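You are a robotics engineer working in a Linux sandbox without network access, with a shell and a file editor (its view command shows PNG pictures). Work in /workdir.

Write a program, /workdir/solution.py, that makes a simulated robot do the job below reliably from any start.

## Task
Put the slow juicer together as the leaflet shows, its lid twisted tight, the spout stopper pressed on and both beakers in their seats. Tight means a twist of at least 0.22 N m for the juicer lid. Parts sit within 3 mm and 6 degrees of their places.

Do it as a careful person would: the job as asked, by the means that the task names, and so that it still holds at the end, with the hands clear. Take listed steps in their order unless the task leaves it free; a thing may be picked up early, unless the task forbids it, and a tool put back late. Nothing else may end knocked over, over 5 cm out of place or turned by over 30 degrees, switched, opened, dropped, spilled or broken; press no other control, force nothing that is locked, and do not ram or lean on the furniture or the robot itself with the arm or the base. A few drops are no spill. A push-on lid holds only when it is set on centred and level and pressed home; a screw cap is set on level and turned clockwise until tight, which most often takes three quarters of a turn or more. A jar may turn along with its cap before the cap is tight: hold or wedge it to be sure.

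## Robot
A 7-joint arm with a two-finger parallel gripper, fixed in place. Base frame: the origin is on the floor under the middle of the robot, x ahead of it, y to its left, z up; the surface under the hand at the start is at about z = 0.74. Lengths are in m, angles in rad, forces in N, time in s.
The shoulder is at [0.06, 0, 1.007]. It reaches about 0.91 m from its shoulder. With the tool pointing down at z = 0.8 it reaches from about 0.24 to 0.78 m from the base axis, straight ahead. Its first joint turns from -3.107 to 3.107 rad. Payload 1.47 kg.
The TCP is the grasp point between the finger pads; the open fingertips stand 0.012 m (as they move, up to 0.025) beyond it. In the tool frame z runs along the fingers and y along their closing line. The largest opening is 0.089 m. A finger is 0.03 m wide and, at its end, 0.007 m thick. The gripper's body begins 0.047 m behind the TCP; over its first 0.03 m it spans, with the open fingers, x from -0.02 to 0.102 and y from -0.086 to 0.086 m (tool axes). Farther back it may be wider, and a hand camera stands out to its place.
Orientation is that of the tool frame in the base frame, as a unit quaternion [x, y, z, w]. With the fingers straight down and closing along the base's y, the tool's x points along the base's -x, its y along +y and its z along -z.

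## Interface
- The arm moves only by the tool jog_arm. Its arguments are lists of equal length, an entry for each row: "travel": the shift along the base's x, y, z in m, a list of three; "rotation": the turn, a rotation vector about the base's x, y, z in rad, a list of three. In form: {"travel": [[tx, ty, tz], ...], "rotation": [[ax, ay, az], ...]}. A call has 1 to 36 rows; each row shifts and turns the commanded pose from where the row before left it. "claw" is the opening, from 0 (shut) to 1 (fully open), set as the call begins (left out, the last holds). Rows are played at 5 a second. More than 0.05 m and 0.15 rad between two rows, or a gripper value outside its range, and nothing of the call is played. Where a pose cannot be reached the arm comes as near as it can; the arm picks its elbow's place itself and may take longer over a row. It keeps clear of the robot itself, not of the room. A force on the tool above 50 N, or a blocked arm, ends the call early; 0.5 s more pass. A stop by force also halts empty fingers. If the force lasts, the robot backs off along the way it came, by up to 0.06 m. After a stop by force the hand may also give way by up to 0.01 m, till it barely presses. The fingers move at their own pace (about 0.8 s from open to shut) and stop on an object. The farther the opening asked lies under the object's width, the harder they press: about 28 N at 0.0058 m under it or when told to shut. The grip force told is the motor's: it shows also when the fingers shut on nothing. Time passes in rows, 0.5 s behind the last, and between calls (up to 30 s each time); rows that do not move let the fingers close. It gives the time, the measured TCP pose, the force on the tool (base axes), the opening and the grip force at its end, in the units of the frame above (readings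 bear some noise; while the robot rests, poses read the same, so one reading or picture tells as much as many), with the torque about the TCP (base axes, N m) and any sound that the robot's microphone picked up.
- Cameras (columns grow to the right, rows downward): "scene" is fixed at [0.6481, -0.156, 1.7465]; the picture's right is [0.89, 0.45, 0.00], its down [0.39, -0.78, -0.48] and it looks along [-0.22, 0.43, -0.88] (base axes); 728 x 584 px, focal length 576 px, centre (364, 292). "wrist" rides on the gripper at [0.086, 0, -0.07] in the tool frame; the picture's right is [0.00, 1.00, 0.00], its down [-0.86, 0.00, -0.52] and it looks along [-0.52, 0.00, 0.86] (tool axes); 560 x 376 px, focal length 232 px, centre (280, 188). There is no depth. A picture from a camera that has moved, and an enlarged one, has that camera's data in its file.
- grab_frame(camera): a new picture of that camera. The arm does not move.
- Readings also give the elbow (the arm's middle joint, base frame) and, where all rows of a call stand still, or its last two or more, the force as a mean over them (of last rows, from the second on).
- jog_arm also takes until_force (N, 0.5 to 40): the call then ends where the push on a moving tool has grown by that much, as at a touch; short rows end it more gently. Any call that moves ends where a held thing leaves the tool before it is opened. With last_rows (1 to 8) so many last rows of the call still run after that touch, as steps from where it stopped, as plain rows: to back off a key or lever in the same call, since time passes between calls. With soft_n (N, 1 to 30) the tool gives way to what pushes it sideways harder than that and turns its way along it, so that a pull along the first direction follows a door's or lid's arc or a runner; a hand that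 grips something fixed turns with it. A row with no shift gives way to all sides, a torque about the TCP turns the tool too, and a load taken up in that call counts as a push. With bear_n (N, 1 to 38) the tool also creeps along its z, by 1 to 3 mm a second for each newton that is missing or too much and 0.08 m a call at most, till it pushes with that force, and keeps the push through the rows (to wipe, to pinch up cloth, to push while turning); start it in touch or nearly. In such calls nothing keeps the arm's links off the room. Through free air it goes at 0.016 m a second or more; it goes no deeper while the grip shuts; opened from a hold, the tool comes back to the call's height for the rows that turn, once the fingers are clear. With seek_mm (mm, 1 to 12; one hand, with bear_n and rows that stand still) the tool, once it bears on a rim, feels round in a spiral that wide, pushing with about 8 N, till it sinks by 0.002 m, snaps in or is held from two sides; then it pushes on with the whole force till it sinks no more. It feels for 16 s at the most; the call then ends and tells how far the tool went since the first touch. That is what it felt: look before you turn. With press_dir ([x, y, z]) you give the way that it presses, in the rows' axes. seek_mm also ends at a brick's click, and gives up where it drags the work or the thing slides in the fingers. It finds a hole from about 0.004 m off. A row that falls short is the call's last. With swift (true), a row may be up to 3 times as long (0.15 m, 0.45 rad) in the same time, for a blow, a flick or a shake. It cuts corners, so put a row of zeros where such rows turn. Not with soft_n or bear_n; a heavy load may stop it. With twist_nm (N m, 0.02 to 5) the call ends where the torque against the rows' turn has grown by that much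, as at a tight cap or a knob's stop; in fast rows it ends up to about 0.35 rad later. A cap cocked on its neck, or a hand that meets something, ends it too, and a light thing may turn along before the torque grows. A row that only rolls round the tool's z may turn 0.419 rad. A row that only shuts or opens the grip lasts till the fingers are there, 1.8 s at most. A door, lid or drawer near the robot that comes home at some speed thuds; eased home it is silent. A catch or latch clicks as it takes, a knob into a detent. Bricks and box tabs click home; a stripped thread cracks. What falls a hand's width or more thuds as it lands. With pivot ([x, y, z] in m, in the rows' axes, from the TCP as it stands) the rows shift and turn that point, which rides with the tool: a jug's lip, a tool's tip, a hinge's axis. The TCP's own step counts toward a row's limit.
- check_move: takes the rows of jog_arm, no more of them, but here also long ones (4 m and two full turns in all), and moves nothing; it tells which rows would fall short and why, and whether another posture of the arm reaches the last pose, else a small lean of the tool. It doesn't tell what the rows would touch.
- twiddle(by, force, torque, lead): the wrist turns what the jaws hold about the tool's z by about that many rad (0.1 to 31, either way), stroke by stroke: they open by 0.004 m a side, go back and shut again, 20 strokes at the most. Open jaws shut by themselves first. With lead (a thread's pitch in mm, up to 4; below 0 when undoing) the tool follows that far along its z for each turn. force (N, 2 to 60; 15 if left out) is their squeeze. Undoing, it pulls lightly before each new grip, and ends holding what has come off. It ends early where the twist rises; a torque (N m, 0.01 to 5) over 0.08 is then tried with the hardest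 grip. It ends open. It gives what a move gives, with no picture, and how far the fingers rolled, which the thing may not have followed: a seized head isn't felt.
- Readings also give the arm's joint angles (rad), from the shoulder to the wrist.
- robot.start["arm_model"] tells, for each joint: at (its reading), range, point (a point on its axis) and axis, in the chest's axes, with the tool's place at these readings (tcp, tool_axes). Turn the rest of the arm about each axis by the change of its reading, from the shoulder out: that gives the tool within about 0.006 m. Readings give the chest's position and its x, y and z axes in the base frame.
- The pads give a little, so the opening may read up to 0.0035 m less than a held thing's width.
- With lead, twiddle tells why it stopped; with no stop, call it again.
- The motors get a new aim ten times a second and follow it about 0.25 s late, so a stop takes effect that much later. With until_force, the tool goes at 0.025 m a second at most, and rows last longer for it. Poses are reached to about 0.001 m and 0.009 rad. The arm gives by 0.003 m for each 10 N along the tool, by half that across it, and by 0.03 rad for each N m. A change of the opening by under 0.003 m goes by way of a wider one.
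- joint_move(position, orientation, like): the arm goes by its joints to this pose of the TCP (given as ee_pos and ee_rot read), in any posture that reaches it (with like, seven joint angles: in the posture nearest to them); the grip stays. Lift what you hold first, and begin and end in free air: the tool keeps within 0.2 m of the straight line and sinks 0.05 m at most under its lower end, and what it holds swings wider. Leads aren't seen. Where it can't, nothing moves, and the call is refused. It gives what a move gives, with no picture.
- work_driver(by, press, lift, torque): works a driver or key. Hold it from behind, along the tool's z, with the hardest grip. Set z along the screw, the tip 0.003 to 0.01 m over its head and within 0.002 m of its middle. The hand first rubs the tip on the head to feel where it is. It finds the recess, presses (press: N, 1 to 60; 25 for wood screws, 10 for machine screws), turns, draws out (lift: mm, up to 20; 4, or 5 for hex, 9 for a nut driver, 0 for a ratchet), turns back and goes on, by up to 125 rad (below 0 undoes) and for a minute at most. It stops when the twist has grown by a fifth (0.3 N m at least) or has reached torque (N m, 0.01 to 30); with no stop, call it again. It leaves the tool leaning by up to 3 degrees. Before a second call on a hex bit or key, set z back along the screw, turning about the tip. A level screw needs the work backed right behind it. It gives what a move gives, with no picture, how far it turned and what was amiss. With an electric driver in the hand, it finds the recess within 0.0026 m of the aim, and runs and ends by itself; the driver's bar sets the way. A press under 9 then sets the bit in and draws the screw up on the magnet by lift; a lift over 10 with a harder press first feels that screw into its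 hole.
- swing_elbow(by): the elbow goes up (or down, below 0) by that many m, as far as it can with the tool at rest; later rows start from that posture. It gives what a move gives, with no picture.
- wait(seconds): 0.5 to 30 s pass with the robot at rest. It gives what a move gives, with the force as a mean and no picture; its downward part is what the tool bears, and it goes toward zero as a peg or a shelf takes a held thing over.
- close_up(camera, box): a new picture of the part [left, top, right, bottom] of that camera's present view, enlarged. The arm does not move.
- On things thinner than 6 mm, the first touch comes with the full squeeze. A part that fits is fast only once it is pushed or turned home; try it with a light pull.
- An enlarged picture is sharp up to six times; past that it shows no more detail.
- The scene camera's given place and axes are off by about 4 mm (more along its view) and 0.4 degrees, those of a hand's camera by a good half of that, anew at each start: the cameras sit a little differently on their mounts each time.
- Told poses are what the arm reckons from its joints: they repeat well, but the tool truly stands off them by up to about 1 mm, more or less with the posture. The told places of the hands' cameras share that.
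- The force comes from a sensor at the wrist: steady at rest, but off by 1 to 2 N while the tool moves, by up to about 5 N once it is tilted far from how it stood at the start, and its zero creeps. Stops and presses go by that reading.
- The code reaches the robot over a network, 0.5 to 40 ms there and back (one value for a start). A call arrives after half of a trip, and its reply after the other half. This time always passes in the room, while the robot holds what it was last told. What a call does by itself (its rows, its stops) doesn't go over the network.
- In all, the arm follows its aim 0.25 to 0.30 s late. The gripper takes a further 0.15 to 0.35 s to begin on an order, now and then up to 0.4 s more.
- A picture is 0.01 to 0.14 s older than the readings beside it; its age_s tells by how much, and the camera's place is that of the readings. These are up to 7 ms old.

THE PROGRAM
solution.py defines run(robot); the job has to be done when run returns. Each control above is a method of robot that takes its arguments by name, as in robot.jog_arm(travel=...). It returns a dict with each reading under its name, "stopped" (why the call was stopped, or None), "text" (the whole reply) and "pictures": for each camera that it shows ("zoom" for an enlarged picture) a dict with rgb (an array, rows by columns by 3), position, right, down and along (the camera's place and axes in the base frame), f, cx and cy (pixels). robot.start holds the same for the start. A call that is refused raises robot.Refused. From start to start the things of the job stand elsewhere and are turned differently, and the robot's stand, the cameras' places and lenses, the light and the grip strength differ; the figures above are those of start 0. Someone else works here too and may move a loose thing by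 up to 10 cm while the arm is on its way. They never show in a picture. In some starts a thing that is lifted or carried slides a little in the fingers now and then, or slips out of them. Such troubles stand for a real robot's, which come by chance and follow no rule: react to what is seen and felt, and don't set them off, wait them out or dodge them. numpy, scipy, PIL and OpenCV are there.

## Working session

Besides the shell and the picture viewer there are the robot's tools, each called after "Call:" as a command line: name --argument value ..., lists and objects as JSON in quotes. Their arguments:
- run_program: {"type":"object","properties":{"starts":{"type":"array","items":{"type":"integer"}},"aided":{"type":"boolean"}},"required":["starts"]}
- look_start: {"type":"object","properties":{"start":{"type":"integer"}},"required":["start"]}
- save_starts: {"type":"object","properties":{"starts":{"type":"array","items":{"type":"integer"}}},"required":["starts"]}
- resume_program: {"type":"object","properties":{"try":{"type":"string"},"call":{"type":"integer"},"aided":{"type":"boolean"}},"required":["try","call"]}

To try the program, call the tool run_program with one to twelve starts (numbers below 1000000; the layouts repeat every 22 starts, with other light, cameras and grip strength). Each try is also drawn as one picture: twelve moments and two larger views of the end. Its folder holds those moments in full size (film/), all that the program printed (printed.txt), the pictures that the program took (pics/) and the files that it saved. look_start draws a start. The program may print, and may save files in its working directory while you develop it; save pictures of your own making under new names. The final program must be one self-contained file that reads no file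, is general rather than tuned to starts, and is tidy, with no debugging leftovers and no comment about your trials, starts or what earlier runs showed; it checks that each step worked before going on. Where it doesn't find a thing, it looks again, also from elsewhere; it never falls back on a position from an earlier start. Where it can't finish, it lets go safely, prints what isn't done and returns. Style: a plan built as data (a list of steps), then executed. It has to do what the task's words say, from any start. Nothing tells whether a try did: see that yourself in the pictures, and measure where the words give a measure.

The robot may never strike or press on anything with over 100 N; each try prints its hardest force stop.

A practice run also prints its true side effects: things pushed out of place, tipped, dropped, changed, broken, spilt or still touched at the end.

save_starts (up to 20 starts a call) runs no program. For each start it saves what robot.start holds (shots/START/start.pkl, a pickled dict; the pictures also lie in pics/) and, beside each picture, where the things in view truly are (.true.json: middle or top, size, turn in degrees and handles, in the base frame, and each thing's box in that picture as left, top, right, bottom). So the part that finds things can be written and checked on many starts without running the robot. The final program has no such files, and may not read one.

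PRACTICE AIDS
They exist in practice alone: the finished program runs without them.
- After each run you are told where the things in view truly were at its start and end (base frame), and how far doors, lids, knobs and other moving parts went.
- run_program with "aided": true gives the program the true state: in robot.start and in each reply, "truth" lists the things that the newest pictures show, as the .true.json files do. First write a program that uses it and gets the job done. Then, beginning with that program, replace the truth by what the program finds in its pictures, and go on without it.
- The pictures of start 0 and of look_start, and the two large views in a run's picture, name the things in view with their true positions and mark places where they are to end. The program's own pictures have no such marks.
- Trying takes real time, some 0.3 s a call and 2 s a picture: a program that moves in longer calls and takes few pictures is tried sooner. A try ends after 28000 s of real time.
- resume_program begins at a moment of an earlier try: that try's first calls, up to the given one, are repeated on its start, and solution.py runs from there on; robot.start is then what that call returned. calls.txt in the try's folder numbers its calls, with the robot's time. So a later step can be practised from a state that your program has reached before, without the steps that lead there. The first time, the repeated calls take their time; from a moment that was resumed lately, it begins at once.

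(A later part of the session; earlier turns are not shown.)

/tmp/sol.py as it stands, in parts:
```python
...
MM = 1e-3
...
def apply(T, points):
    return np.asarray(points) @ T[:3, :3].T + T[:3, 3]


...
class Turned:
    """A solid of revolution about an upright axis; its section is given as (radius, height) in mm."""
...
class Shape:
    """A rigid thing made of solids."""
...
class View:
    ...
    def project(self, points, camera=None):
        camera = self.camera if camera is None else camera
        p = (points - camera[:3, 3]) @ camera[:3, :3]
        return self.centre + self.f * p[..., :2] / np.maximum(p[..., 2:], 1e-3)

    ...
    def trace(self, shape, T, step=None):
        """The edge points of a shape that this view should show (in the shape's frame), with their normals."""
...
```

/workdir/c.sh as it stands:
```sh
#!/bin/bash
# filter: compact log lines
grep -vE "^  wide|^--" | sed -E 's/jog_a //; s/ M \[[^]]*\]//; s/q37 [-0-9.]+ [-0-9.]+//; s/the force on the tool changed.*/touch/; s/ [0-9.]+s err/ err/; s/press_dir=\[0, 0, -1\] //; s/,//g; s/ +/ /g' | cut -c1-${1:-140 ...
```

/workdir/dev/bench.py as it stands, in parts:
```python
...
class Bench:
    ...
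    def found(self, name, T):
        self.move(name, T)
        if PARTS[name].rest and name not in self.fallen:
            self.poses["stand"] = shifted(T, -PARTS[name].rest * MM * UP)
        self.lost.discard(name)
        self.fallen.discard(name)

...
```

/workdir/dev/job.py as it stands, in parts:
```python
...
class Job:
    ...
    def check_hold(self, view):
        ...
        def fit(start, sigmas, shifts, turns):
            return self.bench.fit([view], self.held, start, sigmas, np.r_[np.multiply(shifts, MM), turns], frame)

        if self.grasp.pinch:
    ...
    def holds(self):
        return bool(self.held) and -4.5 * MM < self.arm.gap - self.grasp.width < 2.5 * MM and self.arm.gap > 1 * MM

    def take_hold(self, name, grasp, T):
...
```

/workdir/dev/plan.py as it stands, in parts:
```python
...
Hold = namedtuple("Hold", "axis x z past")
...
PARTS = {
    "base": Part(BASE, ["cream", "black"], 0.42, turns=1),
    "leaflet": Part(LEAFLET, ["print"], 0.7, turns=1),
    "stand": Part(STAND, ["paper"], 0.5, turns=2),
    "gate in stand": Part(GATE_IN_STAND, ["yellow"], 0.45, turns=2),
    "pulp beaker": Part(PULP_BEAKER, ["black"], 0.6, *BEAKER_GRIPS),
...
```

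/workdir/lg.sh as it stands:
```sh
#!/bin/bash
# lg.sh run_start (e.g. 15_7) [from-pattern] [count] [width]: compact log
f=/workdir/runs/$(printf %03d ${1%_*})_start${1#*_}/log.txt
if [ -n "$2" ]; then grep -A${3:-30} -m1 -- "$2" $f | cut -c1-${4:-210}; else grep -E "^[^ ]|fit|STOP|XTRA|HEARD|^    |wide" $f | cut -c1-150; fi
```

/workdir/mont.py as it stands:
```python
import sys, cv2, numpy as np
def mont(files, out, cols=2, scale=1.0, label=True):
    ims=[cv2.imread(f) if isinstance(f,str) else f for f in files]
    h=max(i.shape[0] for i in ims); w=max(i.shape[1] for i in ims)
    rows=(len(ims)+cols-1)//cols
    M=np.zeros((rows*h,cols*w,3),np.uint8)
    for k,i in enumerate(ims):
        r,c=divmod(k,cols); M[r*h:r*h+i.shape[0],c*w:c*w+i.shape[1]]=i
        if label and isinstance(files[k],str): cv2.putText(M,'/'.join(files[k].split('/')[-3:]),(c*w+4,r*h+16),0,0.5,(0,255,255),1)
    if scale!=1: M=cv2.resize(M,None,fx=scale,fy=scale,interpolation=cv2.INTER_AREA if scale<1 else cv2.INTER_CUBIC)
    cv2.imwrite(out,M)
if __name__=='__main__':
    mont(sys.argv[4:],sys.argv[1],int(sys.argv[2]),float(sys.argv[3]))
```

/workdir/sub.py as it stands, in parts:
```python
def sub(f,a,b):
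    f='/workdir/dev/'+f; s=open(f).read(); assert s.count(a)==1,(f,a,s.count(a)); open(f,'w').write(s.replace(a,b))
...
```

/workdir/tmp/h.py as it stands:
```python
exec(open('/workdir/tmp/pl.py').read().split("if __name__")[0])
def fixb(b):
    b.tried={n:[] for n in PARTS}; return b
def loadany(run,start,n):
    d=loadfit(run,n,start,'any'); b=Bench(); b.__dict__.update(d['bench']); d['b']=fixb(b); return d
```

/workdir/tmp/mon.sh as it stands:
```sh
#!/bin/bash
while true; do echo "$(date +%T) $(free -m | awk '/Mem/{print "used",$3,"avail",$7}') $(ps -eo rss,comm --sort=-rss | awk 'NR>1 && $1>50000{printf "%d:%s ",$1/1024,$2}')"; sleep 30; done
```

Call:
run_program --starts '[98,32,54,100]' --aided true

```text
start 98: the program ran to its end; ended at 696 s after 391 calls; force stops 0; side effects: none; picture: runs/036_start98/film.png
truly, at the start (base frame, m): juicer base middle [0.541, 0.483, 0.815], turned 150.0 degrees; juice beaker middle [0.103, 0.683, 0.78], turned -162.0 degrees; pulp beaker middle [0.799, 0.067, 0.78], turned 67.0 degrees; juice sieve middle [0.324, 0.422, 0.755], turned 34.0 degrees; juicer bowl middle [0.197, 0.815, 0.767], turned -28.0 degrees; pulp gate middle [0.451, 0.333, 0.762], turned -53.0 degrees; sealing ring middle [0.398, 0.302, 0.746], turned -143.0 degrees; wiper cage middle [0.81, 0.329, 0.773], turned -40.0 degrees; strainer basket middle [0.691, 0.208, 0.781], turned -21.0 degrees; juicer auger middle [0.525, 0.255, 0.782], turned -146.0 degrees; feed hopper middle [0.202, 0.557, 0.76], turned 35.0 degrees; food pusher middle [0.582, 0.132, 0.783], turned 129.0 degrees; spout stopper middle [0.415, 0.409, 0.75], turned -121.0 degrees; juicer lid middle [0.328, 0.611, 0.79], turned -43.0 degrees
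truly, at the end (base frame, m): juicer base middle [0.541, 0.483, 0.815], turned 150.0 degrees; juice beaker middle [0.449, 0.536, 0.793], turned -119.0 degrees; pulp beaker middle [0.634, 0.43, 0.793], turned 38.0 degrees; juice sieve middle [0.449, 0.537, 0.83], turned -26.0 degrees; juicer bowl middle [0.539, 0.484, 0.882], turned 150.0 degrees; pulp gate middle [0.615, 0.438, 0.877], turned -121.0 degrees; wiper cage middle [0.541, 0.482, 0.893], turned -40.0 degrees; strainer basket middle [0.541, 0.482, 0.901], turned 9.0 degrees; juicer auger middle [0.542, 0.482, 0.916], turned -132.0 degrees; feed hopper middle [0.202, 0.557, 0.76], turned 35.0 degrees; food pusher middle [0.582, 0.132, 0.783], turned 129.0 degrees; spout stopper middle [0.467, 0.526, 0.881], turned -136.0 degrees; juicer lid middle [0.328, 0.611, 0.79], turned -43.0 degrees; small drying stand middle [0.451, 0.333, 0.746], turned -53.0 degrees; slow juicer leaflet middle [0.75, 0.654, 0.873], turned -49.0 degrees
set in gate: the gate does not go into its seat
set in gate: the gate cannot be brought to its seat in this grasp
The juicer is put together.
real 1041

start 32: the program ran to its end; ended at 589 s after 339 calls; force stops 0; side effects: none; picture: runs/036_start32/film.png
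truly, at the start (base frame, m): juicer base middle [0.541, 0.483, 0.815], turned 150.0 degrees; juice beaker middle [0.103, 0.683, 0.78], turned -162.0 degrees; pulp beaker middle [0.799, 0.067, 0.78], turned 67.0 degrees; juice sieve middle [0.324, 0.422, 0.755], turned 34.0 degrees; juicer bowl middle [0.197, 0.815, 0.767], turned -28.0 degrees; pulp gate middle [0.451, 0.333, 0.762], turned -53.0 degrees; sealing ring middle [0.398, 0.302, 0.746], turned -143.0 degrees; wiper cage middle [0.81, 0.329, 0.773], turned -40.0 degrees; strainer basket middle [0.691, 0.208, 0.781], turned -21.0 degrees; juicer auger middle [0.525, 0.255, 0.782], turned -146.0 degrees; feed hopper middle [0.202, 0.557, 0.76], turned 35.0 degrees; food pusher middle [0.582, 0.132, 0.783], turned 129.0 degrees; spout stopper middle [0.415, 0.409, 0.75], turned -121.0 degrees; juicer lid middle [0.328, 0.611, 0.79], turned -43.0 degrees; small drying stand middle [0.451, 0.333, 0.746], turned -53.0 degrees
truly, at the end (base frame, m): juicer base middle [0.541, 0.483, 0.815], turned 150.0 degrees; juice beaker middle [0.448, 0.536, 0.793], turned 107.0 degrees; pulp beaker middle [0.633, 0.431, 0.793], turned 37.0 degrees; juice sieve middle [0.449, 0.536, 0.83], turned -27.0 degrees; juicer bowl middle [0.54, 0.484, 0.882], turned 149.0 degrees; pulp gate middle [0.616, 0.438, 0.877], turned -121.0 degrees; wiper cage middle [0.541, 0.483, 0.893], turned -40.0 degrees; strainer basket middle [0.541, 0.483, 0.901], turned 8.0 degrees; juicer auger middle [0.541, 0.482, 0.916], turned -132.0 degrees; feed hopper middle [0.202, 0.557, 0.76], turned 35.0 degrees; food pusher middle [0.582, 0.132, 0.783], turned 129.0 degrees; spout stopper middle [0.468, 0.527, 0.881], turned -136.0 degrees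; juicer lid middle [0.328, 0.611, 0.79], turned -43.0 degrees; small drying stand middle [0.451, 0.333, 0.746], turned -54.0 degrees; slow juicer leaflet middle [0.75, 0.654, 0.873], turned -49.0 degrees
The juicer is put together.
real 915

start 54: the program ran to its end; ended at 1074 s after 456 calls; force stops 0; side effects: none; picture: runs/036_start54/film.png
truly, at the start (base frame, m): juicer base middle [0.541, 0.483, 0.815], turned 150.0 degrees; juice beaker middle [0.103, 0.683, 0.78], turned -162.0 degrees; pulp beaker middle [0.799, 0.067, 0.78], turned 67.0 degrees; juice sieve middle [0.324, 0.422, 0.755], turned 34.0 degrees; juicer bowl middle [0.197, 0.815, 0.767], turned -28.0 degrees; pulp gate middle [0.451, 0.333, 0.762], turned -53.0 degrees; sealing ring middle [0.398, 0.302, 0.746], turned -143.0 degrees; wiper cage middle [0.81, 0.329, 0.773], turned -40.0 degrees; strainer basket middle [0.691, 0.208, 0.781], turned -21.0 degrees; juicer auger middle [0.525, 0.255, 0.782], turned -146.0 degrees; feed hopper middle [0.202, 0.557, 0.76], turned 35.0 degrees; food pusher middle [0.582, 0.132, 0.783], turned 129.0 degrees; spout stopper middle [0.415, 0.409, 0.75], turned -121.0 degrees; juicer lid middle [0.328, 0.611, 0.79], turned -43.0 degrees
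truly, at the end (base frame, m): juicer base middle [0.541, 0.483, 0.815], turned 150.0 degrees; juice beaker middle [0.449, 0.536, 0.793], turned -118.0 degrees; pulp beaker middle [0.633, 0.43, 0.793], turned 42.0 degrees; juice sieve middle [0.449, 0.537, 0.83], turned -26.0 degrees; juicer bowl middle [0.539, 0.484, 0.882], turned 149.0 degrees; pulp gate middle [0.615, 0.438, 0.877], turned -120.0 degrees; wiper cage middle [0.54, 0.482, 0.893], turned 6.0 degrees; strainer basket middle [0.54, 0.483, 0.901], turned 9.0 degrees; juicer auger middle [0.531, 0.379, 0.769], turned -155.0 degrees; feed hopper middle [0.202, 0.557, 0.76], turned 35.0 degrees; food pusher middle [0.582, 0.132, 0.783], turned 129.0 degrees; spout stopper middle [0.467, 0.526, 0.881], turned -136.0 degrees; juicer lid middle [0.328, 0.611, 0.79], turned -43.0 degrees; small drying stand middle [0.452, 0.334, 0.746], turned -53.0 degrees; slow juicer leaflet middle [0.75, 0.654, 0.873], turned -49.0 degrees
set in auger: stopped in row 13: the held thing left the tool
set in auger: there is no way to grasp the auger
set in auger: there is no way to grasp the auger
set in auger: there is no way to grasp the auger
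set in auger: there is no way to grasp the auger
set in auger: there is no way to grasp the auger
set in auger: there is no way to grasp the auger
set in auger: there is no way to grasp the auger
set in auger: there is no way to grasp the auger
set in auger: there is no way to grasp the auger
Not done: set in auger; set in lid; tighten lid; set in hopper; set in pusher
real 1486

start 100: the program ran to its end; ended at 518 s after 321 calls; force stops 0; side effects: none; picture: runs/036_start100/film.png
truly, at the start (base frame, m): juicer base middle [0.374, 0.429, 0.815], turned -44.0 degrees; juice beaker middle [0.093, 0.678, 0.78], turned -129.0 degrees; pulp beaker middle [0.701, 0.183, 0.78], turned 105.0 degrees; juice sieve middle [0.201, 0.411, 0.755], turned 64.0 degrees; juicer bowl middle [0.286, 0.742, 0.767], turned 134.0 degrees; pulp gate middle [0.383, 0.241, 0.762], turned -42.0 degrees; sealing ring middle [0.284, 0.246, 0.746], turned -134.0 degrees; wiper cage middle [0.56, 0.287, 0.773], turned 50.0 degrees; strainer basket middle [0.457, 0.177, 0.781], turned -137.0 degrees; juicer auger middle [0.691, 0.008, 0.782], turned -137.0 degrees; feed hopper middle [0.099, 0.492, 0.76], turned -33.0 degrees; food pusher middle [0.571, 0.071, 0.783], turned 15.0 degrees; spout stopper middle [0.491, 0.458, 0.75], turned -30.0 degrees; juicer lid middle [0.191, 0.615, 0.79], turned -46.0 degrees; small drying stand middle [0.383, 0.241, 0.746], turned -42.0 degrees
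truly, at the end (base frame, m): juicer base middle [0.374, 0.429, 0.815], turned -44.0 degrees; juice beaker middle [0.451, 0.356, 0.793], turned 97.0 degrees; pulp beaker middle [0.298, 0.503, 0.793], turned -149.0 degrees; juice sieve middle [0.452, 0.357, 0.83], turned -28.0 degrees; juicer bowl middle [0.376, 0.428, 0.882], turned -45.0 degrees; pulp gate middle [0.314, 0.491, 0.877], turned 45.0 degrees; wiper cage middle [0.375, 0.429, 0.893], turned 95.0 degrees; strainer basket middle [0.374, 0.429, 0.901], turned -107.0 degrees; juicer auger middle [0.374, 0.429, 0.916], turned -77.0 degrees; feed hopper middle [0.099, 0.492, 0.76], turned -33.0 degrees; food pusher middle [0.571, 0.071, 0.783], turned 15.0 degrees; spout stopper middle [0.434, 0.369, 0.881], turned 123.0 degrees; juicer lid middle [0.191, 0.615, 0.79], turned -46.0 degrees; small drying stand middle [0.382, 0.241, 0.746], turned -42.0 degrees; slow juicer leaflet middle [0.604, 0.567, 0.873], turned -48.0 degrees
The juicer is put together.
real 823
```

```bash
cd /workdir; cp tmp/final_b.py solution.py; for s in 98 32 54; do echo $s; ./lg.sh 36_$s "== 9" 70 | sed '/== 10/q' | ./c.sh 135 | grep -E "fit.* gate|lowered|seated|STOP|^set" | head -22; done; ./lg.sh 36_54 "== 13" 45 | ./c.sh 150 | head -40
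```

```text
98
 fit90 gate in stand 0.58 d [0.8 0.2 -0.0] [0.0 0.0 -0.0] at [452.3 333.3 4.0] err [1.3 0.3 -2.0] tilt 0/0.0 yaw -53.0/36.7
 fit91 gate in stand 0.69 d [0.0 0.1 -0.1] [0.0 0.0 0.1] at [452.3 333.4 3.8] err [1.3 0.4 -2.2] tilt 0/0.0 yaw -53.0/36.8
 fit92 gate 0.51 d [-0.0 0.0 -0.9] [-0.0 0.0 0.0] at [617.6 439.0 162.9] err [1.6 -0.0 0.9] tilt 0/0.2 yaw -120.0/-30.2
 fit93 gate 0.60 d [-1.9 0.0 1.5] [-0.2 0.0 0.0] at [616.8 437.3 160.5] err [0.7 -1.7 -1.5] tilt 0/0.2 yaw -120.0/-30.2
 fit95 gate 0.62 d [-0.0 0.0 -5.7] [0.0 0.0 0.0] at [617.0 439.3 148.2] err [1.0 0.3 7.2] tilt 0/0.2 yaw -120.0/-30.2
 fit96 gate 0.84 d [0.0 -0.0 -6.0] [0.1 3.7 -0.0] at [617.9 441.0 148.6] err [1.4 0.9 7.5] tilt 0/3.8 yaw -120.0/-30.1
 #230 t=413.5 n=13 until_force=4 [613.4 436.0 922.6] F [-0.8 0.3 2.5] gap 4.0 25.4 STOP row 3: touch
 lowered 22.12
 fit98 gate 0.93 d [0.0 -0.0 0.7] [0.0 0.0 -0.0] at [615.6 437.9 140.7] err [1.5 0.9 6.7] tilt 4/0.2 yaw -121.0/-30.6
 fit99 gate 0.94 d [-2.0 0.0 0.5] [0.1 3.8 0.0] at [615.3 437.5 141.1] err [0.7 -0.6 7.1] tilt 4/3.8 yaw -121.0/-30.7
 #234 t=423.1 n=12 until_force=4 [613.3 436.2 922.2] F [-1.2 0.4 3.7] gap 4.0 25.1 STOP row 4: touch
 lowered 21.04
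 fit100 gate 0.93 d [0.0 -0.0 0.1] [0.0 0.0 -0.0] at [615.6 438.5 140.4] err [1.5 1.5 6.4] tilt 4/0.4 yaw -121.0/-30.6
 fit101 gate 0.93 d [0.0 -0.0 0.1] [0.1 0.0 0.0] at [615.6 438.5 140.5] err [1.5 1.5 6.5] tilt 4/0.4 yaw -121.0/-30.6
 #238 t=432.6 n=12 until_force=4 [613.6 436.2 922.3] F [-1.1 0.1 4.0] gap 4.0 25.2 STOP row 4: touch
 lowered 21.01
 fit102 gate 0.92 d [0.0 -0.0 -0.0] [0.0 0.0 -0.0] at [615.4 438.4 140.2] err [1.4 1.5 6.2] tilt 4/0.1 yaw -121.0/-30.7
 fit103 gate 0.94 d [0.0 -0.0 -0.1] [0.0 0.0 -0.0] at [615.4 438.5 140.3] err [1.4 1.5 6.3] tilt 4/0.1 yaw -121.0/-30.7
set in gate: the gate does not go into its seat
set in gate: the gate cannot be brought to its seat in this grasp
 fit104 gate 0.93 d [-0.0 -0.0 -0.0] [-0.0 -0.0 -0.0] at [386.2 411.1 69.6] err [1.2 2.1 6.6] tilt 4/0.0 yaw -90.0/0.1
 fit105 gate 1.00 d [-2.0 -0.0 6.1] [-0.0 -3.9 -0.0] at [386.2 407.4 63.4] err [1.2 -0.3 0.4] tilt 4/3.9 yaw -90.0/0.1
32
 fit90 gate in stand 0.62 d [1.4 -0.3 -0.1] [0.0 0.0 0.0] at [451.3 334.6 3.9] err [0.3 1.6 -2.1] tilt 0/0.0 yaw -53.0/36.7
 fit91 gate in stand 0.75 d [-0.1 -0.1 -0.2] [0.0 0.0 0.0] at [451.3 334.4 3.7] err [0.3 1.4 -2.3] tilt 0/0.0 yaw -53.0/36.7
 fit92 gate 0.94 d [-0.0 0.0 -1.0] [-0.0 0.0 0.0] at [615.4 440.2 163.3] err [0.4 1.2 0.3] tilt 0/0.0 yaw -120.0/-29.8
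 fit93 gate 0.94 d [-0.0 0.0 -1.0] [-0.2 0.0 0.1] at [615.5 440.1 163.3] err [0.5 1.1 0.3] tilt 0/0.2 yaw -120.0/-29.8
 fit95 gate 0.93 d [-0.0 -0.0 -0.2] [0.0 0.0 -0.0] at [615.7 440.2 142.5] err [-0.3 1.2 0.5] tilt 0/0.0 yaw -120.0/-30.3
 fit96 gate 0.94 d [0.1 -0.0 -5.3] [0.0 3.8 -0.0] at [616.7 442.0 147.8] err [0.1 1.9 5.8] tilt 0/3.8 yaw -120.0/-30.3
 #232 t=418.3 n=13 until_force=4 [613.1 436.1 907.7] F [0.2 -0.8 1.8] gap 4.1 25.7 STOP row 13: touch
 lowered 0.59
 fit98 gate 0.94 d [0.1 0.1 0.6] [-0.1 0.2 -0.3] at [615.2 439.9 119.9] err [0.3 1.8 0.9] tilt 0/0.3 yaw -120.0/-30.7
 seated [0.09 0.05 0.59] lean 0.3 share 0.94
54
 fit93 gate in stand 0.56 d [1.0 0.3 -0.0] [0.0 0.0 0.1] at [450.0 333.3 4.0] err [-1.0 0.3 -2.0] tilt 0/0.0 yaw -53.0/36.7
 fit94 gate in stand 0.58 d [0.3 0.2 -0.1] [0.0 0.0 0.4] at [450.1 333.6 3.8] err [-0.9 0.6 -2.2] tilt 0/0.0 yaw -53.0/37.1
 fit95 gate 0.53 d [0.0 0.0 -1.7] [-0.0 -0.0 0.0] at [614.8 439.9 163.9] err [-1.1 0.9 1.9] tilt 0/0.2 yaw -120.0/-29.9
 fit96 gate 0.59 d [-0.1 0.1 -1.1] [-0.3 -0.0 0.1] at [614.9 439.7 163.3] err [-1.1 0.8 1.3] tilt 0/0.2 yaw -120.0/-29.9
 fit98 gate 0.52 d [0.0 0.0 0.2] [0.0 -0.0 0.0] at [614.3 439.0 142.1] err [-0.6 1.0 1.1] tilt 0/0.2 yaw -120.0/-30.4
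 fit99 gate 0.54 d [-1.9 0.0 2.8] [-0.1 0.1 0.0] at [613.4 437.3 139.4] err [-1.6 -0.7 -1.6] tilt 0/0.1 yaw -120.0/-30.5
 #233 t=430.1 n=13 until_force=4 [613.1 436.0 908.1] F [-0.4 -0.2 0.9] gap 4.0 26.1 STOP row 12: touch
 lowered 1.2
 fit101 gate 0.59 d [-0.0 -0.0 4.0] [0.0 0.0 -0.3] at [613.6 438.9 122.9] err [-1.4 0.9 3.9] tilt 0/0.0 yaw -120.0/-30.9
 seated [-0.05 -0.01 4.04] lean 0.0 share 0.59
 fit102 gate 0.67 d [-0.2 0.2 0.3] [1.0 0.4 -0.3] at [613.6 439.2 119.1] err [-1.5 0.9 0.1] tilt 0/1.1 yaw -120.0/-30.8
 seated [-0.23 0.25 0.28] lean 1.1 share 0.67
== 13 set in auger call 317 565.5 896
 #318 t=569.7 n=14 claw=0.35 [519.4 252.2 891.8] F [0.2 0.2 0.0] gap 31.0 0.0 
 fit130 auger 0.79 d [2.0 -0.1 -0.0] [0.0 0.0 0.0] at [523.6 255.2 -0.0] err [-1.4 0.2 0.1] tilt 0/0.0
 #322 t=573.0 n=2 until_force=8 [521.7 253.5 865.3] F [0.1 0.0 0.0] gap 31.0 0.1 
 fit131 auger 0.78 d [0.0 0.3 -0.0] [0.0 0.0 0.0] at [523.5 255.5 -0.1] err [-1.5 0.5 0.0] tilt 0/0.0
 #326 t=575.1 n=1 [521.7 253.5 857.6] F [0.4 0.2 0.0] gap 31.0 0.1 
 #327 t=576.7 n=5 until_force=5 [521.4 253.8 836.8] F [0.3 0.1 0.0] gap 31.0 0.0 
 #328 t=578.1 n=1 claw=0.00 [521.5 253.4 836.9] F [-0.1 0.2 -0.1] gap 17.6 28.0 
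 #329 t=579.2 n=3 [521.5 253.9 872.0] F [0.1 0.3 -1.4] gap 17.6 27.7 
 #330 t=582.8 n=17 [536.2 373.1 1026.9] F [-0.2 0.1 0.7] gap 0.0 23.1 STOP row 13: the held thing left the tool; the command 
set in auger: stopped in row 13: the held thing left the tool
 #331 t=584.1 n=1 claw=0.35 [535.9 373.0 1024.0] F [0.1 0.3 0.0] gap 31.0 0.0 
 #332 t=586.7 n=10 [460.9 313.4 1160.9] F [0.5 0.3 -0.5] gap 31.0 0.0 
 #335 t=594.8 n=26 claw=1.00 [537.4 336.9 916.2] F [0.3 0.2 -0.4] gap 88.9 0.0 
 #338 t=600.7 n=21 claw=1.00 [544.0 385.5 978.9] F [0.0 0.3 -0.3] gap 88.9 0.2 
 #341 t=606.6 n=21 claw=1.00 [440.3 417.2 1018.6] F [0.6 0.2 -0.1] gap 88.9 0.0 
 #342 swing t=607.7 n=0 by=0.30 [440.7 417.1 1019.1] F [0.2 0.0 -0.3] gap 88.9 0.1 XTRA out of reach approached as far as the arm can: row 1
 any132 auger merit 1.59 at [529. 379. 32.] tilt 79.0 err [-2.4 -0.5 2.6] true tilt 79
set in auger: there is no way to grasp the auger
 #345 t=642.0 n=23 [451.6 315.1 1160.6] F [0.3 0.2 0.0] gap 88.9 0.1 
 #348 t=650.2 n=26 claw=1.00 [537.2 337.4 915.1] F [0.5 -0.2 -0.3] gap 88.9 0.0 
 #349 swing t=651.3 n=0 by=0.30 [537.3 337.2 915.8] F [0.1 0.2 -0.1] gap 88.9 0.0 XTRA out of reach approached as far as the arm can: row 1
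 #352 t=657.2 n=21 claw=1.00 [544.5 385.4 978.9] F [0.2 0.2 -0.4] gap 88.9 0.1 
 #355 t=663.1 n=21 claw=1.00 [440.0 417.8 1018.3] F [0.3 0.1 -0.6] gap 88.9 0.1 
 #356 swing t=664.2 n=0 by=0.30 [440.4 417.9 1018.7] F [0.6 -0.2 -0.5] gap 88.9 0.1 XTRA out of reach approached as far as the arm can: row 1
 any133 auger merit 1.59 at [529. 379. 32.] tilt 79.2 err [-2.4 -0.4 2.5] true tilt 79
set in auger: there is no way to grasp the auger
 #359 t=700.2 n=23 [451.5 315.0 1161.6] F [0.5 -0.1 -0.2] gap 88.9 0.0 
 #362 t=708.5 n=26 claw=1.00 [537.7 337.1 916.1] F [0.4 -0.3 -0.3] gap 88.9 0.1 
 #365 t=714.4 n=21 claw=1.00 [544.1 385.5 978.2] F [0.2 -0.2 -0.2] gap 88.9 0.1 
 #366 swing t=715.6 n=0 by=0.30 [544.1 385.3 978.5] F [0.4 0.1 -0.1] gap 88.9 0.0 XTRA out of reach approached as far as the arm can: row 1
 #369 t=721.5 n=21 claw=1.00 [439.8 416.7 1018.9] F [0.3 -0.2 0.0] gap 88.9 0.0 
 any134 auger merit 1.66 at [528. 379. 32.] tilt 79.1 err [-2.5 -0.4 2.5] true tilt 79
set in auger: there is no way to grasp the auger
 #372 t=757.7 n=23 [451.7 315.6 1161.2] F [0.6 0.1 -0.3] gap 88.9 0.1 
 #375 t=765.8 n=26 claw=1.00 [537.6 337.7 915.4] F [0.5 0.1 -0.2] gap 88.9 0.1 
 #376 swing t=766.9 n=0 by=0.30 [537.9 337.3 915.7] F [0.5 0.0 -0.5] gap 88.9 0.0 XTRA out of reach approached as far as the arm can: row 1
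 #379 t=772.8 n=21 claw=1.00 [543.8 384.9 978.1] F [0.6 -0.2 -0.3] gap 88.9 0.0 
 #382 t=778.8 n=21 claw=1.00 [440.3 416.8 1018.2] F [0.3 -0.4 -0.2] gap 88.9 0.1 
 #383 swing t=779.8 n=0 by=0.30 [440.3 417.1 1018.5] F [0.5 0.0 -0.2] gap 88.9 0.1 XTRA out of reach approached as far as the arm can: row 1
```

```bash
cd /workdir; cat tmp/mc.py; ls runs/036_start54/pics | grep zoom.png | tail -32 | head -6; ls runs/036_start54/any*; P=runs/036_start54/pics; python mont.py tmp/m.png 3 1 $(ls $P/*zoom.png | tail -3)
```

```text
import os; os.environ['OMP_NUM_THREADS']='1'; os.environ['OPENBLAS_NUM_THREADS']='1'
exec(open('/workdir/tmp/h.py').read())
cv2.setNumThreads(1)
def scene(s,k,rng):
    st=pickle.load(open(f'shots/{s}/start.pkl','rb')); b=Bench(); b.edge=table_edge(View(st['pictures']['scene'])); b.poses=truth(s); b.lost=set(WANTED)-set(b.poses)
    if 'leaflet' not in b.poses:
        v=View(st['pictures']['scene']); T=max((b.fit([v],'leaflet',g,ROUGHLY,np.array([.05,.05,0,0,0,.25])) for g in candidates(v,b,'leaflet')[:4]),key=itemgetter(1))[0]; b.poses['leaflet']=upright(np.r_[T[:2,3],TABLE],yaw_of(T)); b.lost.discard('leaflet')
    for p in PLAN[4:k]:
        b.poses[p.part]=b.seat(p); b.carriers[p.part]=p.carrier; b.lost.discard(p.part)
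    return b
def sample_drop(b,step,rng):
    name=step.part; part=PARTS[name]; sh=part.shape
    for _ in range(300):
        tilts=[t for t in part.tilts if t%180]; u=rng.random()
        tilt=0 if u<0.35 and name!='gate' else 180 if u<0.42 and 180 in part.tilts else rng.choice(tilts)
        p=b.poses[name][:3,3]+rng.random()*(b.seat(step)-b.poses[name])[:3,3]+rng.normal(size=3)*(0.06 if tilt else 0.025)
        T=upright((p[0],p[1],TABLE),rng.uniform(0,7))@sh.lying(tilt)
        if name=='gate' and rng.random()<0.15: T=upright((p[0],p[1],TABLE+.013),rng.uniform(0,7))@pose(R=turn([np.pi/2,0,0]))
        sk=apply(T,sh.surface(5*MM))
        if b.margin(p)>0.02 and b.rooms(sk,np.zeros(len(sk)),name,'table').min()>1*MM: return T,tilt
def chain(b,step,rng):
    name=step.part; part=PARTS[name]; rise=step.entry*MM+5*MM; log=[]
    for _ in range(6):
        ch=seating_grasps(name,b.poses[name])
        g,T=best_grasp(b,name,ch,[(b.seat(step),rise)])
        if g: return 'OK',log
        g,T=best_grasp(b,name,moving_grasps(name))
        if g is None: g,T=best_grasp(b,name,skew_grasps(name,b.poses[name])); log.append('skew')
        if g is None: return 'NOGRASP',log
        b.tried[name].append(T@g.pose)
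        try: spot=best_spot(b,name,g)
        except Trouble: return 'NOSPOT',log
        ok=any(abs(lean_of(spot)-np.radians(t))<0.05 for t in part.tilts)
        if not ok: spot=upright(np.r_[apply(spot,part.shape.middle)[:2],TABLE],rng.uniform(0,7))@part.shape.lying(rng.choice([t for t in part.tilts if t%180]))
        log.append(f'r{rank_of(name,g)}>{np.degrees(lean_of(spot)):.0f}'+'!'*(not ok)); b.poses[name]=spot
    return 'LOOP',log
def case(seed):
    rng=np.random.default_rng(seed); ks=[k for k,p in enumerate(PLAN) if p.entry]
    s=int(rng.integers(20)); k=ks[seed%len(ks)]; b=scene(s,k,rng); step=PLAN[k]
    if step.part not in b.poses: return None
    T,tilt=sample_drop(b,step,rng); b.poses[step.part]=T
    return s,b,step,tilt,rng
if __name__=='__main__':
  for seed in range(*map(int,sys.argv[1:4])):
    c=case(seed)
    if not c: continue
    s,b,step,tilt,rng=c; m=b.middle(step.part); loc=apply(inverse(b.poses['base']),m); t=time.time()
    r,log=chain(b,step,rng)
    print(seed,r,s,step.part,tilt,f'span {span(m):.2f} base-local {loc[0]*1e3:.0f} {loc[1]*1e3:.0f}',*log,f'{time.time()-t:.0f}s',flush=True)
338_zoom.png
341_zoom.png
351_zoom.png
355_zoom.png
359_zoom.png
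371_zoom.png
runs/036_start54/any073.pkl
runs/036_start54/any132.pkl
runs/036_start54/any133.pkl
runs/036_start54/any134.pkl
runs/036_start54/any135.pkl
runs/036_start54/any136.pkl
runs/036_start54/any137.pkl
runs/036_start54/any138.pkl
runs/036_start54/any139.pkl
runs/036_start54/any140.pkl
```

View /workdir/tmp/m.png

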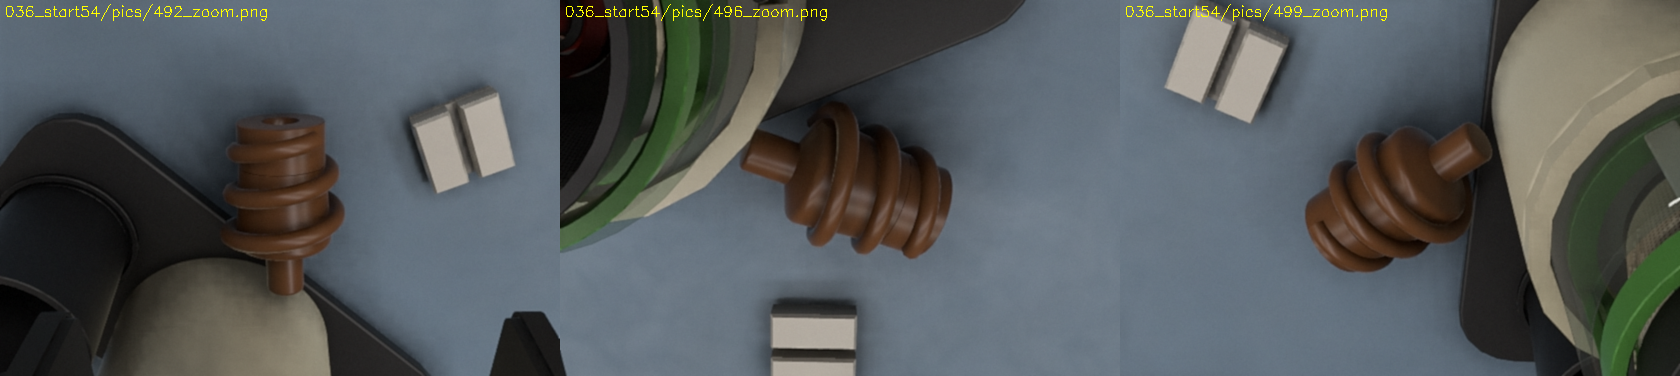

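```bash
cd /workdir; grep -h -A1 '"auger": Part' dev_ctx*/plan.py | cut -c1-170; cat > tmp/a1.py <<'E'
exec(open('/workdir/tmp/h.py').read())
d=loadany(36,54,132); T=d['T2']; ims=[]
env=Shape(Turned([(0, 5), (25, 5), (30, 49), (22.3, 53), (22.3, 58), (0, 58)]))
for v in d['views']:
    k=3; im=cv2.resize(np.ascontiguousarray(np.clip(255*(v.rgb/200)**.7,0,255).astype(np.uint8)[...,::-1]),None,fx=k,fy=k,interpolation=cv2.INTER_CUBIC)
    v.hand=[]
    for sh,c in((env,(0,255,0)),(PARTS['auger'].shape,(255,0,255))):
        p,_=v.trace(sh,T,1*MM)
        for u in v.project(apply(T,p)): cv2.circle(im,(int((u[0]+.5)*k),int((u[1]+.5)*k)),1,c,-1)
    c=(v.project(apply(T,PARTS['auger'].shape.middle))*k).astype(int); x,y=max(c[0]-330,0),max(c[1]-330,0); ims.append(cv2.resize(im[y:y+660,x:x+660],(560,560)))
cv2.imwrite('tmp/m.png',np.hstack(ims))
E
python tmp/a1.py
```

```text
    "auger": Part(AUGER, ["brown", "brown"], 0.36, Grip(17.2, 69.5, 83),
                  [Grip(17.2, 67.5, 83)], [Hold("y", 0, 83, 7)], (0, 84)),
--
    "auger": Part(AUGER, ["brown", "brown"], 0.36, [Grip(17.2, 69.5, 83)],
                  [Grip(17.2, 67.5, 83)], [Hold("y", 0, 83, 7)], (0, 84)),
--
    "auger": Part(AUGER, ["brown"], Grip(17.2, 69.5, 83)),
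    "lid": Part(LID, ["teal"], Grip(40, 72, 100)),
--
    "auger": Part(AUGER, ["brown"], 0.36, Grip(17.2, 69.5, 83)),
    "lid": Part(LID, ["teal"], 0.38, Grip(40, 72, 100)),
--
    "auger": Part(AUGER, ["brown", "brown"], 0.36, Grip(17.2, 69.5, 83), [Grip(17.2, 67.5, 83)], (0, 84)),
    "lid": Part(LID, ["teal"], 0.38, Grip(40, 72, 100), [Grip(40, 68, 100)], (0, 94)),
--
    "auger": Part(AUGER, ["brown", "brown"], 0.36, Grip(17.2, 69.5, 83), [Grip(17.2, 67.5, 83)], (0, 84)),
    "lid": Part(LID, ["teal"], 0.38, Grip(40, 72, 100), [Grip(40, 68, 100)], (0, 94)),
--
    "auger": Part(AUGER, ["brown", "brown"], 0.36, Grip(17.2, 69.5, 83),
                  [Grip(17.2, 67.5, 83)], [Hold("y", 0, 83, 7)], (0, 84)),
--
    "auger": Part(AUGER, ["brown", "brown"], 0.36, Grip(17.2, 69.5, 83),
                  [Grip(17.2, 67.5, 83)], [Hold("y", 0, 83, 7)], (0, 84)),
```

View /workdir/tmp/m.png

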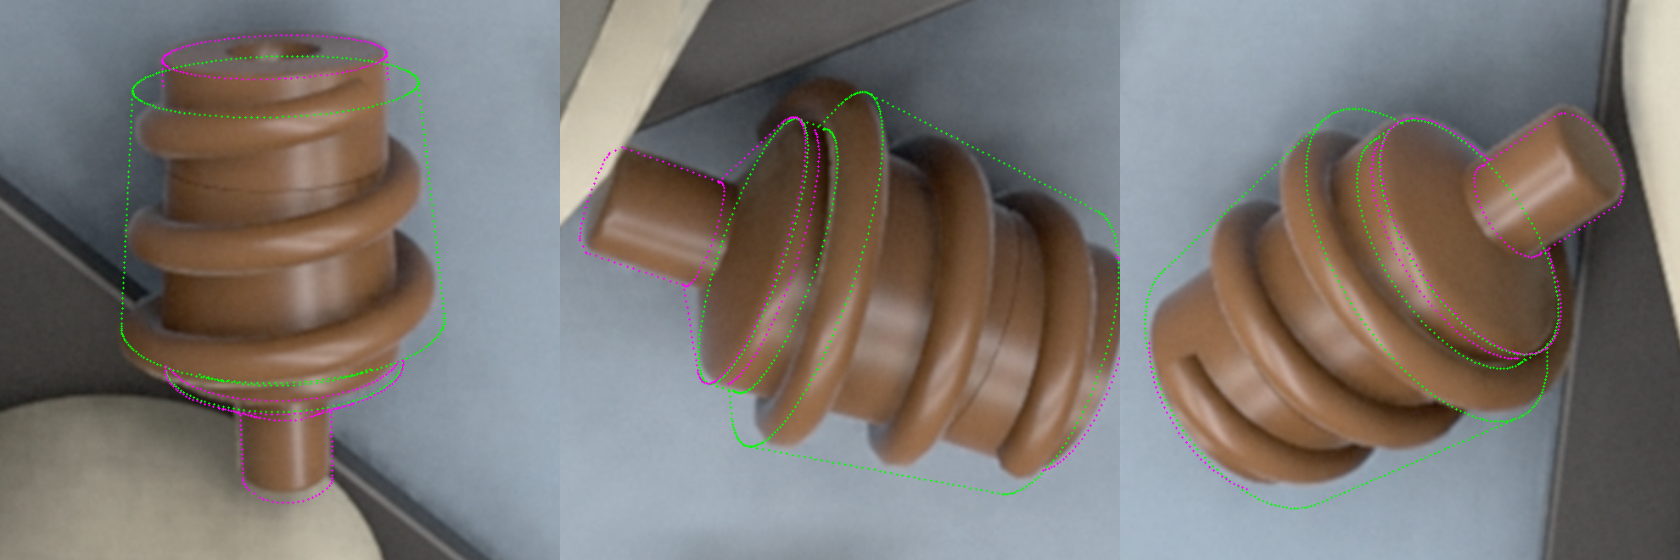

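```bash
cd /workdir; cat > tmp/e.py <<'E'
from sub import *
sub('plan.py','''[Hold("y", 0, 83, 7)], (0, 84)),''','''[Hold("y", 0, 83, 7), Hold("y", 0, 24, 8)], (0, 84)),''')
sub('job.py','''        return bool(self.held) and -4.5 * MM < self.arm.gap - self.grasp.width < 2.5 * MM and self.arm.gap > 1 * MM
''','''        if not self.held or self.arm.gap < 1 * MM:
            return False
        return abs(self.arm.gap + 1 * MM - self.grasp.width) < 3.5 * MM + 0.05 * self.grasp.width * self.grasp.steep
''')
sub('job.py','''            return self.bench.fit([view], self.held, start, sigmas, np.r_[np.multiply(shifts, MM), turns], frame)
''','''            found = self.bench.fit([view], self.held, start, sigmas, np.r_[np.multiply(shifts, MM), turns], frame)
            risen = not steep and (found[0] @ self.grasp.pose - view.tool)[2, 3] > 4 * MM
            return self.bench.fit([view], self.held, start, sigmas, frame=frame) if risen else found
''')
E
PYTHONPATH=. python tmp/e.py; ls tmp/*.txt; nproc; (for i in 0 1 2; do timeout 520 python tmp/mc.py $i 1200 3 > tmp/mc_$i.txt 2>&1 & done; wait); cat tmp/mc_[012].txt | awk '{n=$4; if ($5=="beaker") n=n"_b"; t[n]++; if ($2!="OK") f[n]++} END {for (k in t) printf "%s %d/%d; ", k, f[k], t[k]}'; echo; cat tmp/mc_[012].txt | grep -v " OK " | sort -k4,4 | cut -c1-90 | head -60
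```

```text
tmp/a.txt
tmp/b.txt
tmp/c.txt
tmp/mc0.txt
tmp/mc1.txt
tmp/mon.txt
2
sieve 0/13; basket 0/13; hopper 0/13; lid 0/13; juice_b 0/14; gate 0/13; auger 0/12; ring 0/13; stopper 1/13; value 1/1; cage 0/13; pusher 0/12; bowl 1/14; pulp_b 0/14; 2 1/1; 
  return (np.sqrt(55 ** 2 - (gap / MM / 2 - 8.9) ** 2) - 30) * MM
16 NOGRASP 10 bowl 50 span 0.92 base-local 421 -230 skew 2s
4 NOGRASP 14 stopper 90 span 0.50 base-local 184 -35 skew 25s
/workdir/dev/arm.py:21: RuntimeWarning: invalid value encountered in sqrt
```

```bash
cd /workdir; cmp solution.py tmp/final_b.py && echo same; wc -l solution.py dev/*.py; pgrep -fa mon.sh
```

```text
same
  2039 solution.py
    26 dev/aid.py
   226 dev/arm.py
   146 dev/bench.py
    47 dev/drop.py
   269 dev/geom.py
    19 dev/head.py
   201 dev/hunt.py
   526 dev/job.py
    35 dev/lay.py
     6 dev/lib.py
    41 dev/off.py
    58 dev/parts.py
    89 dev/plan.py
    20 dev/small.py
    69 dev/spy.py
   200 dev/vision.py
   311 dev/ways.py
    36 dev/x0.py
    26 dev/x1.py
  4390 total
9000 /bin/bash tmp/mon.sh
```

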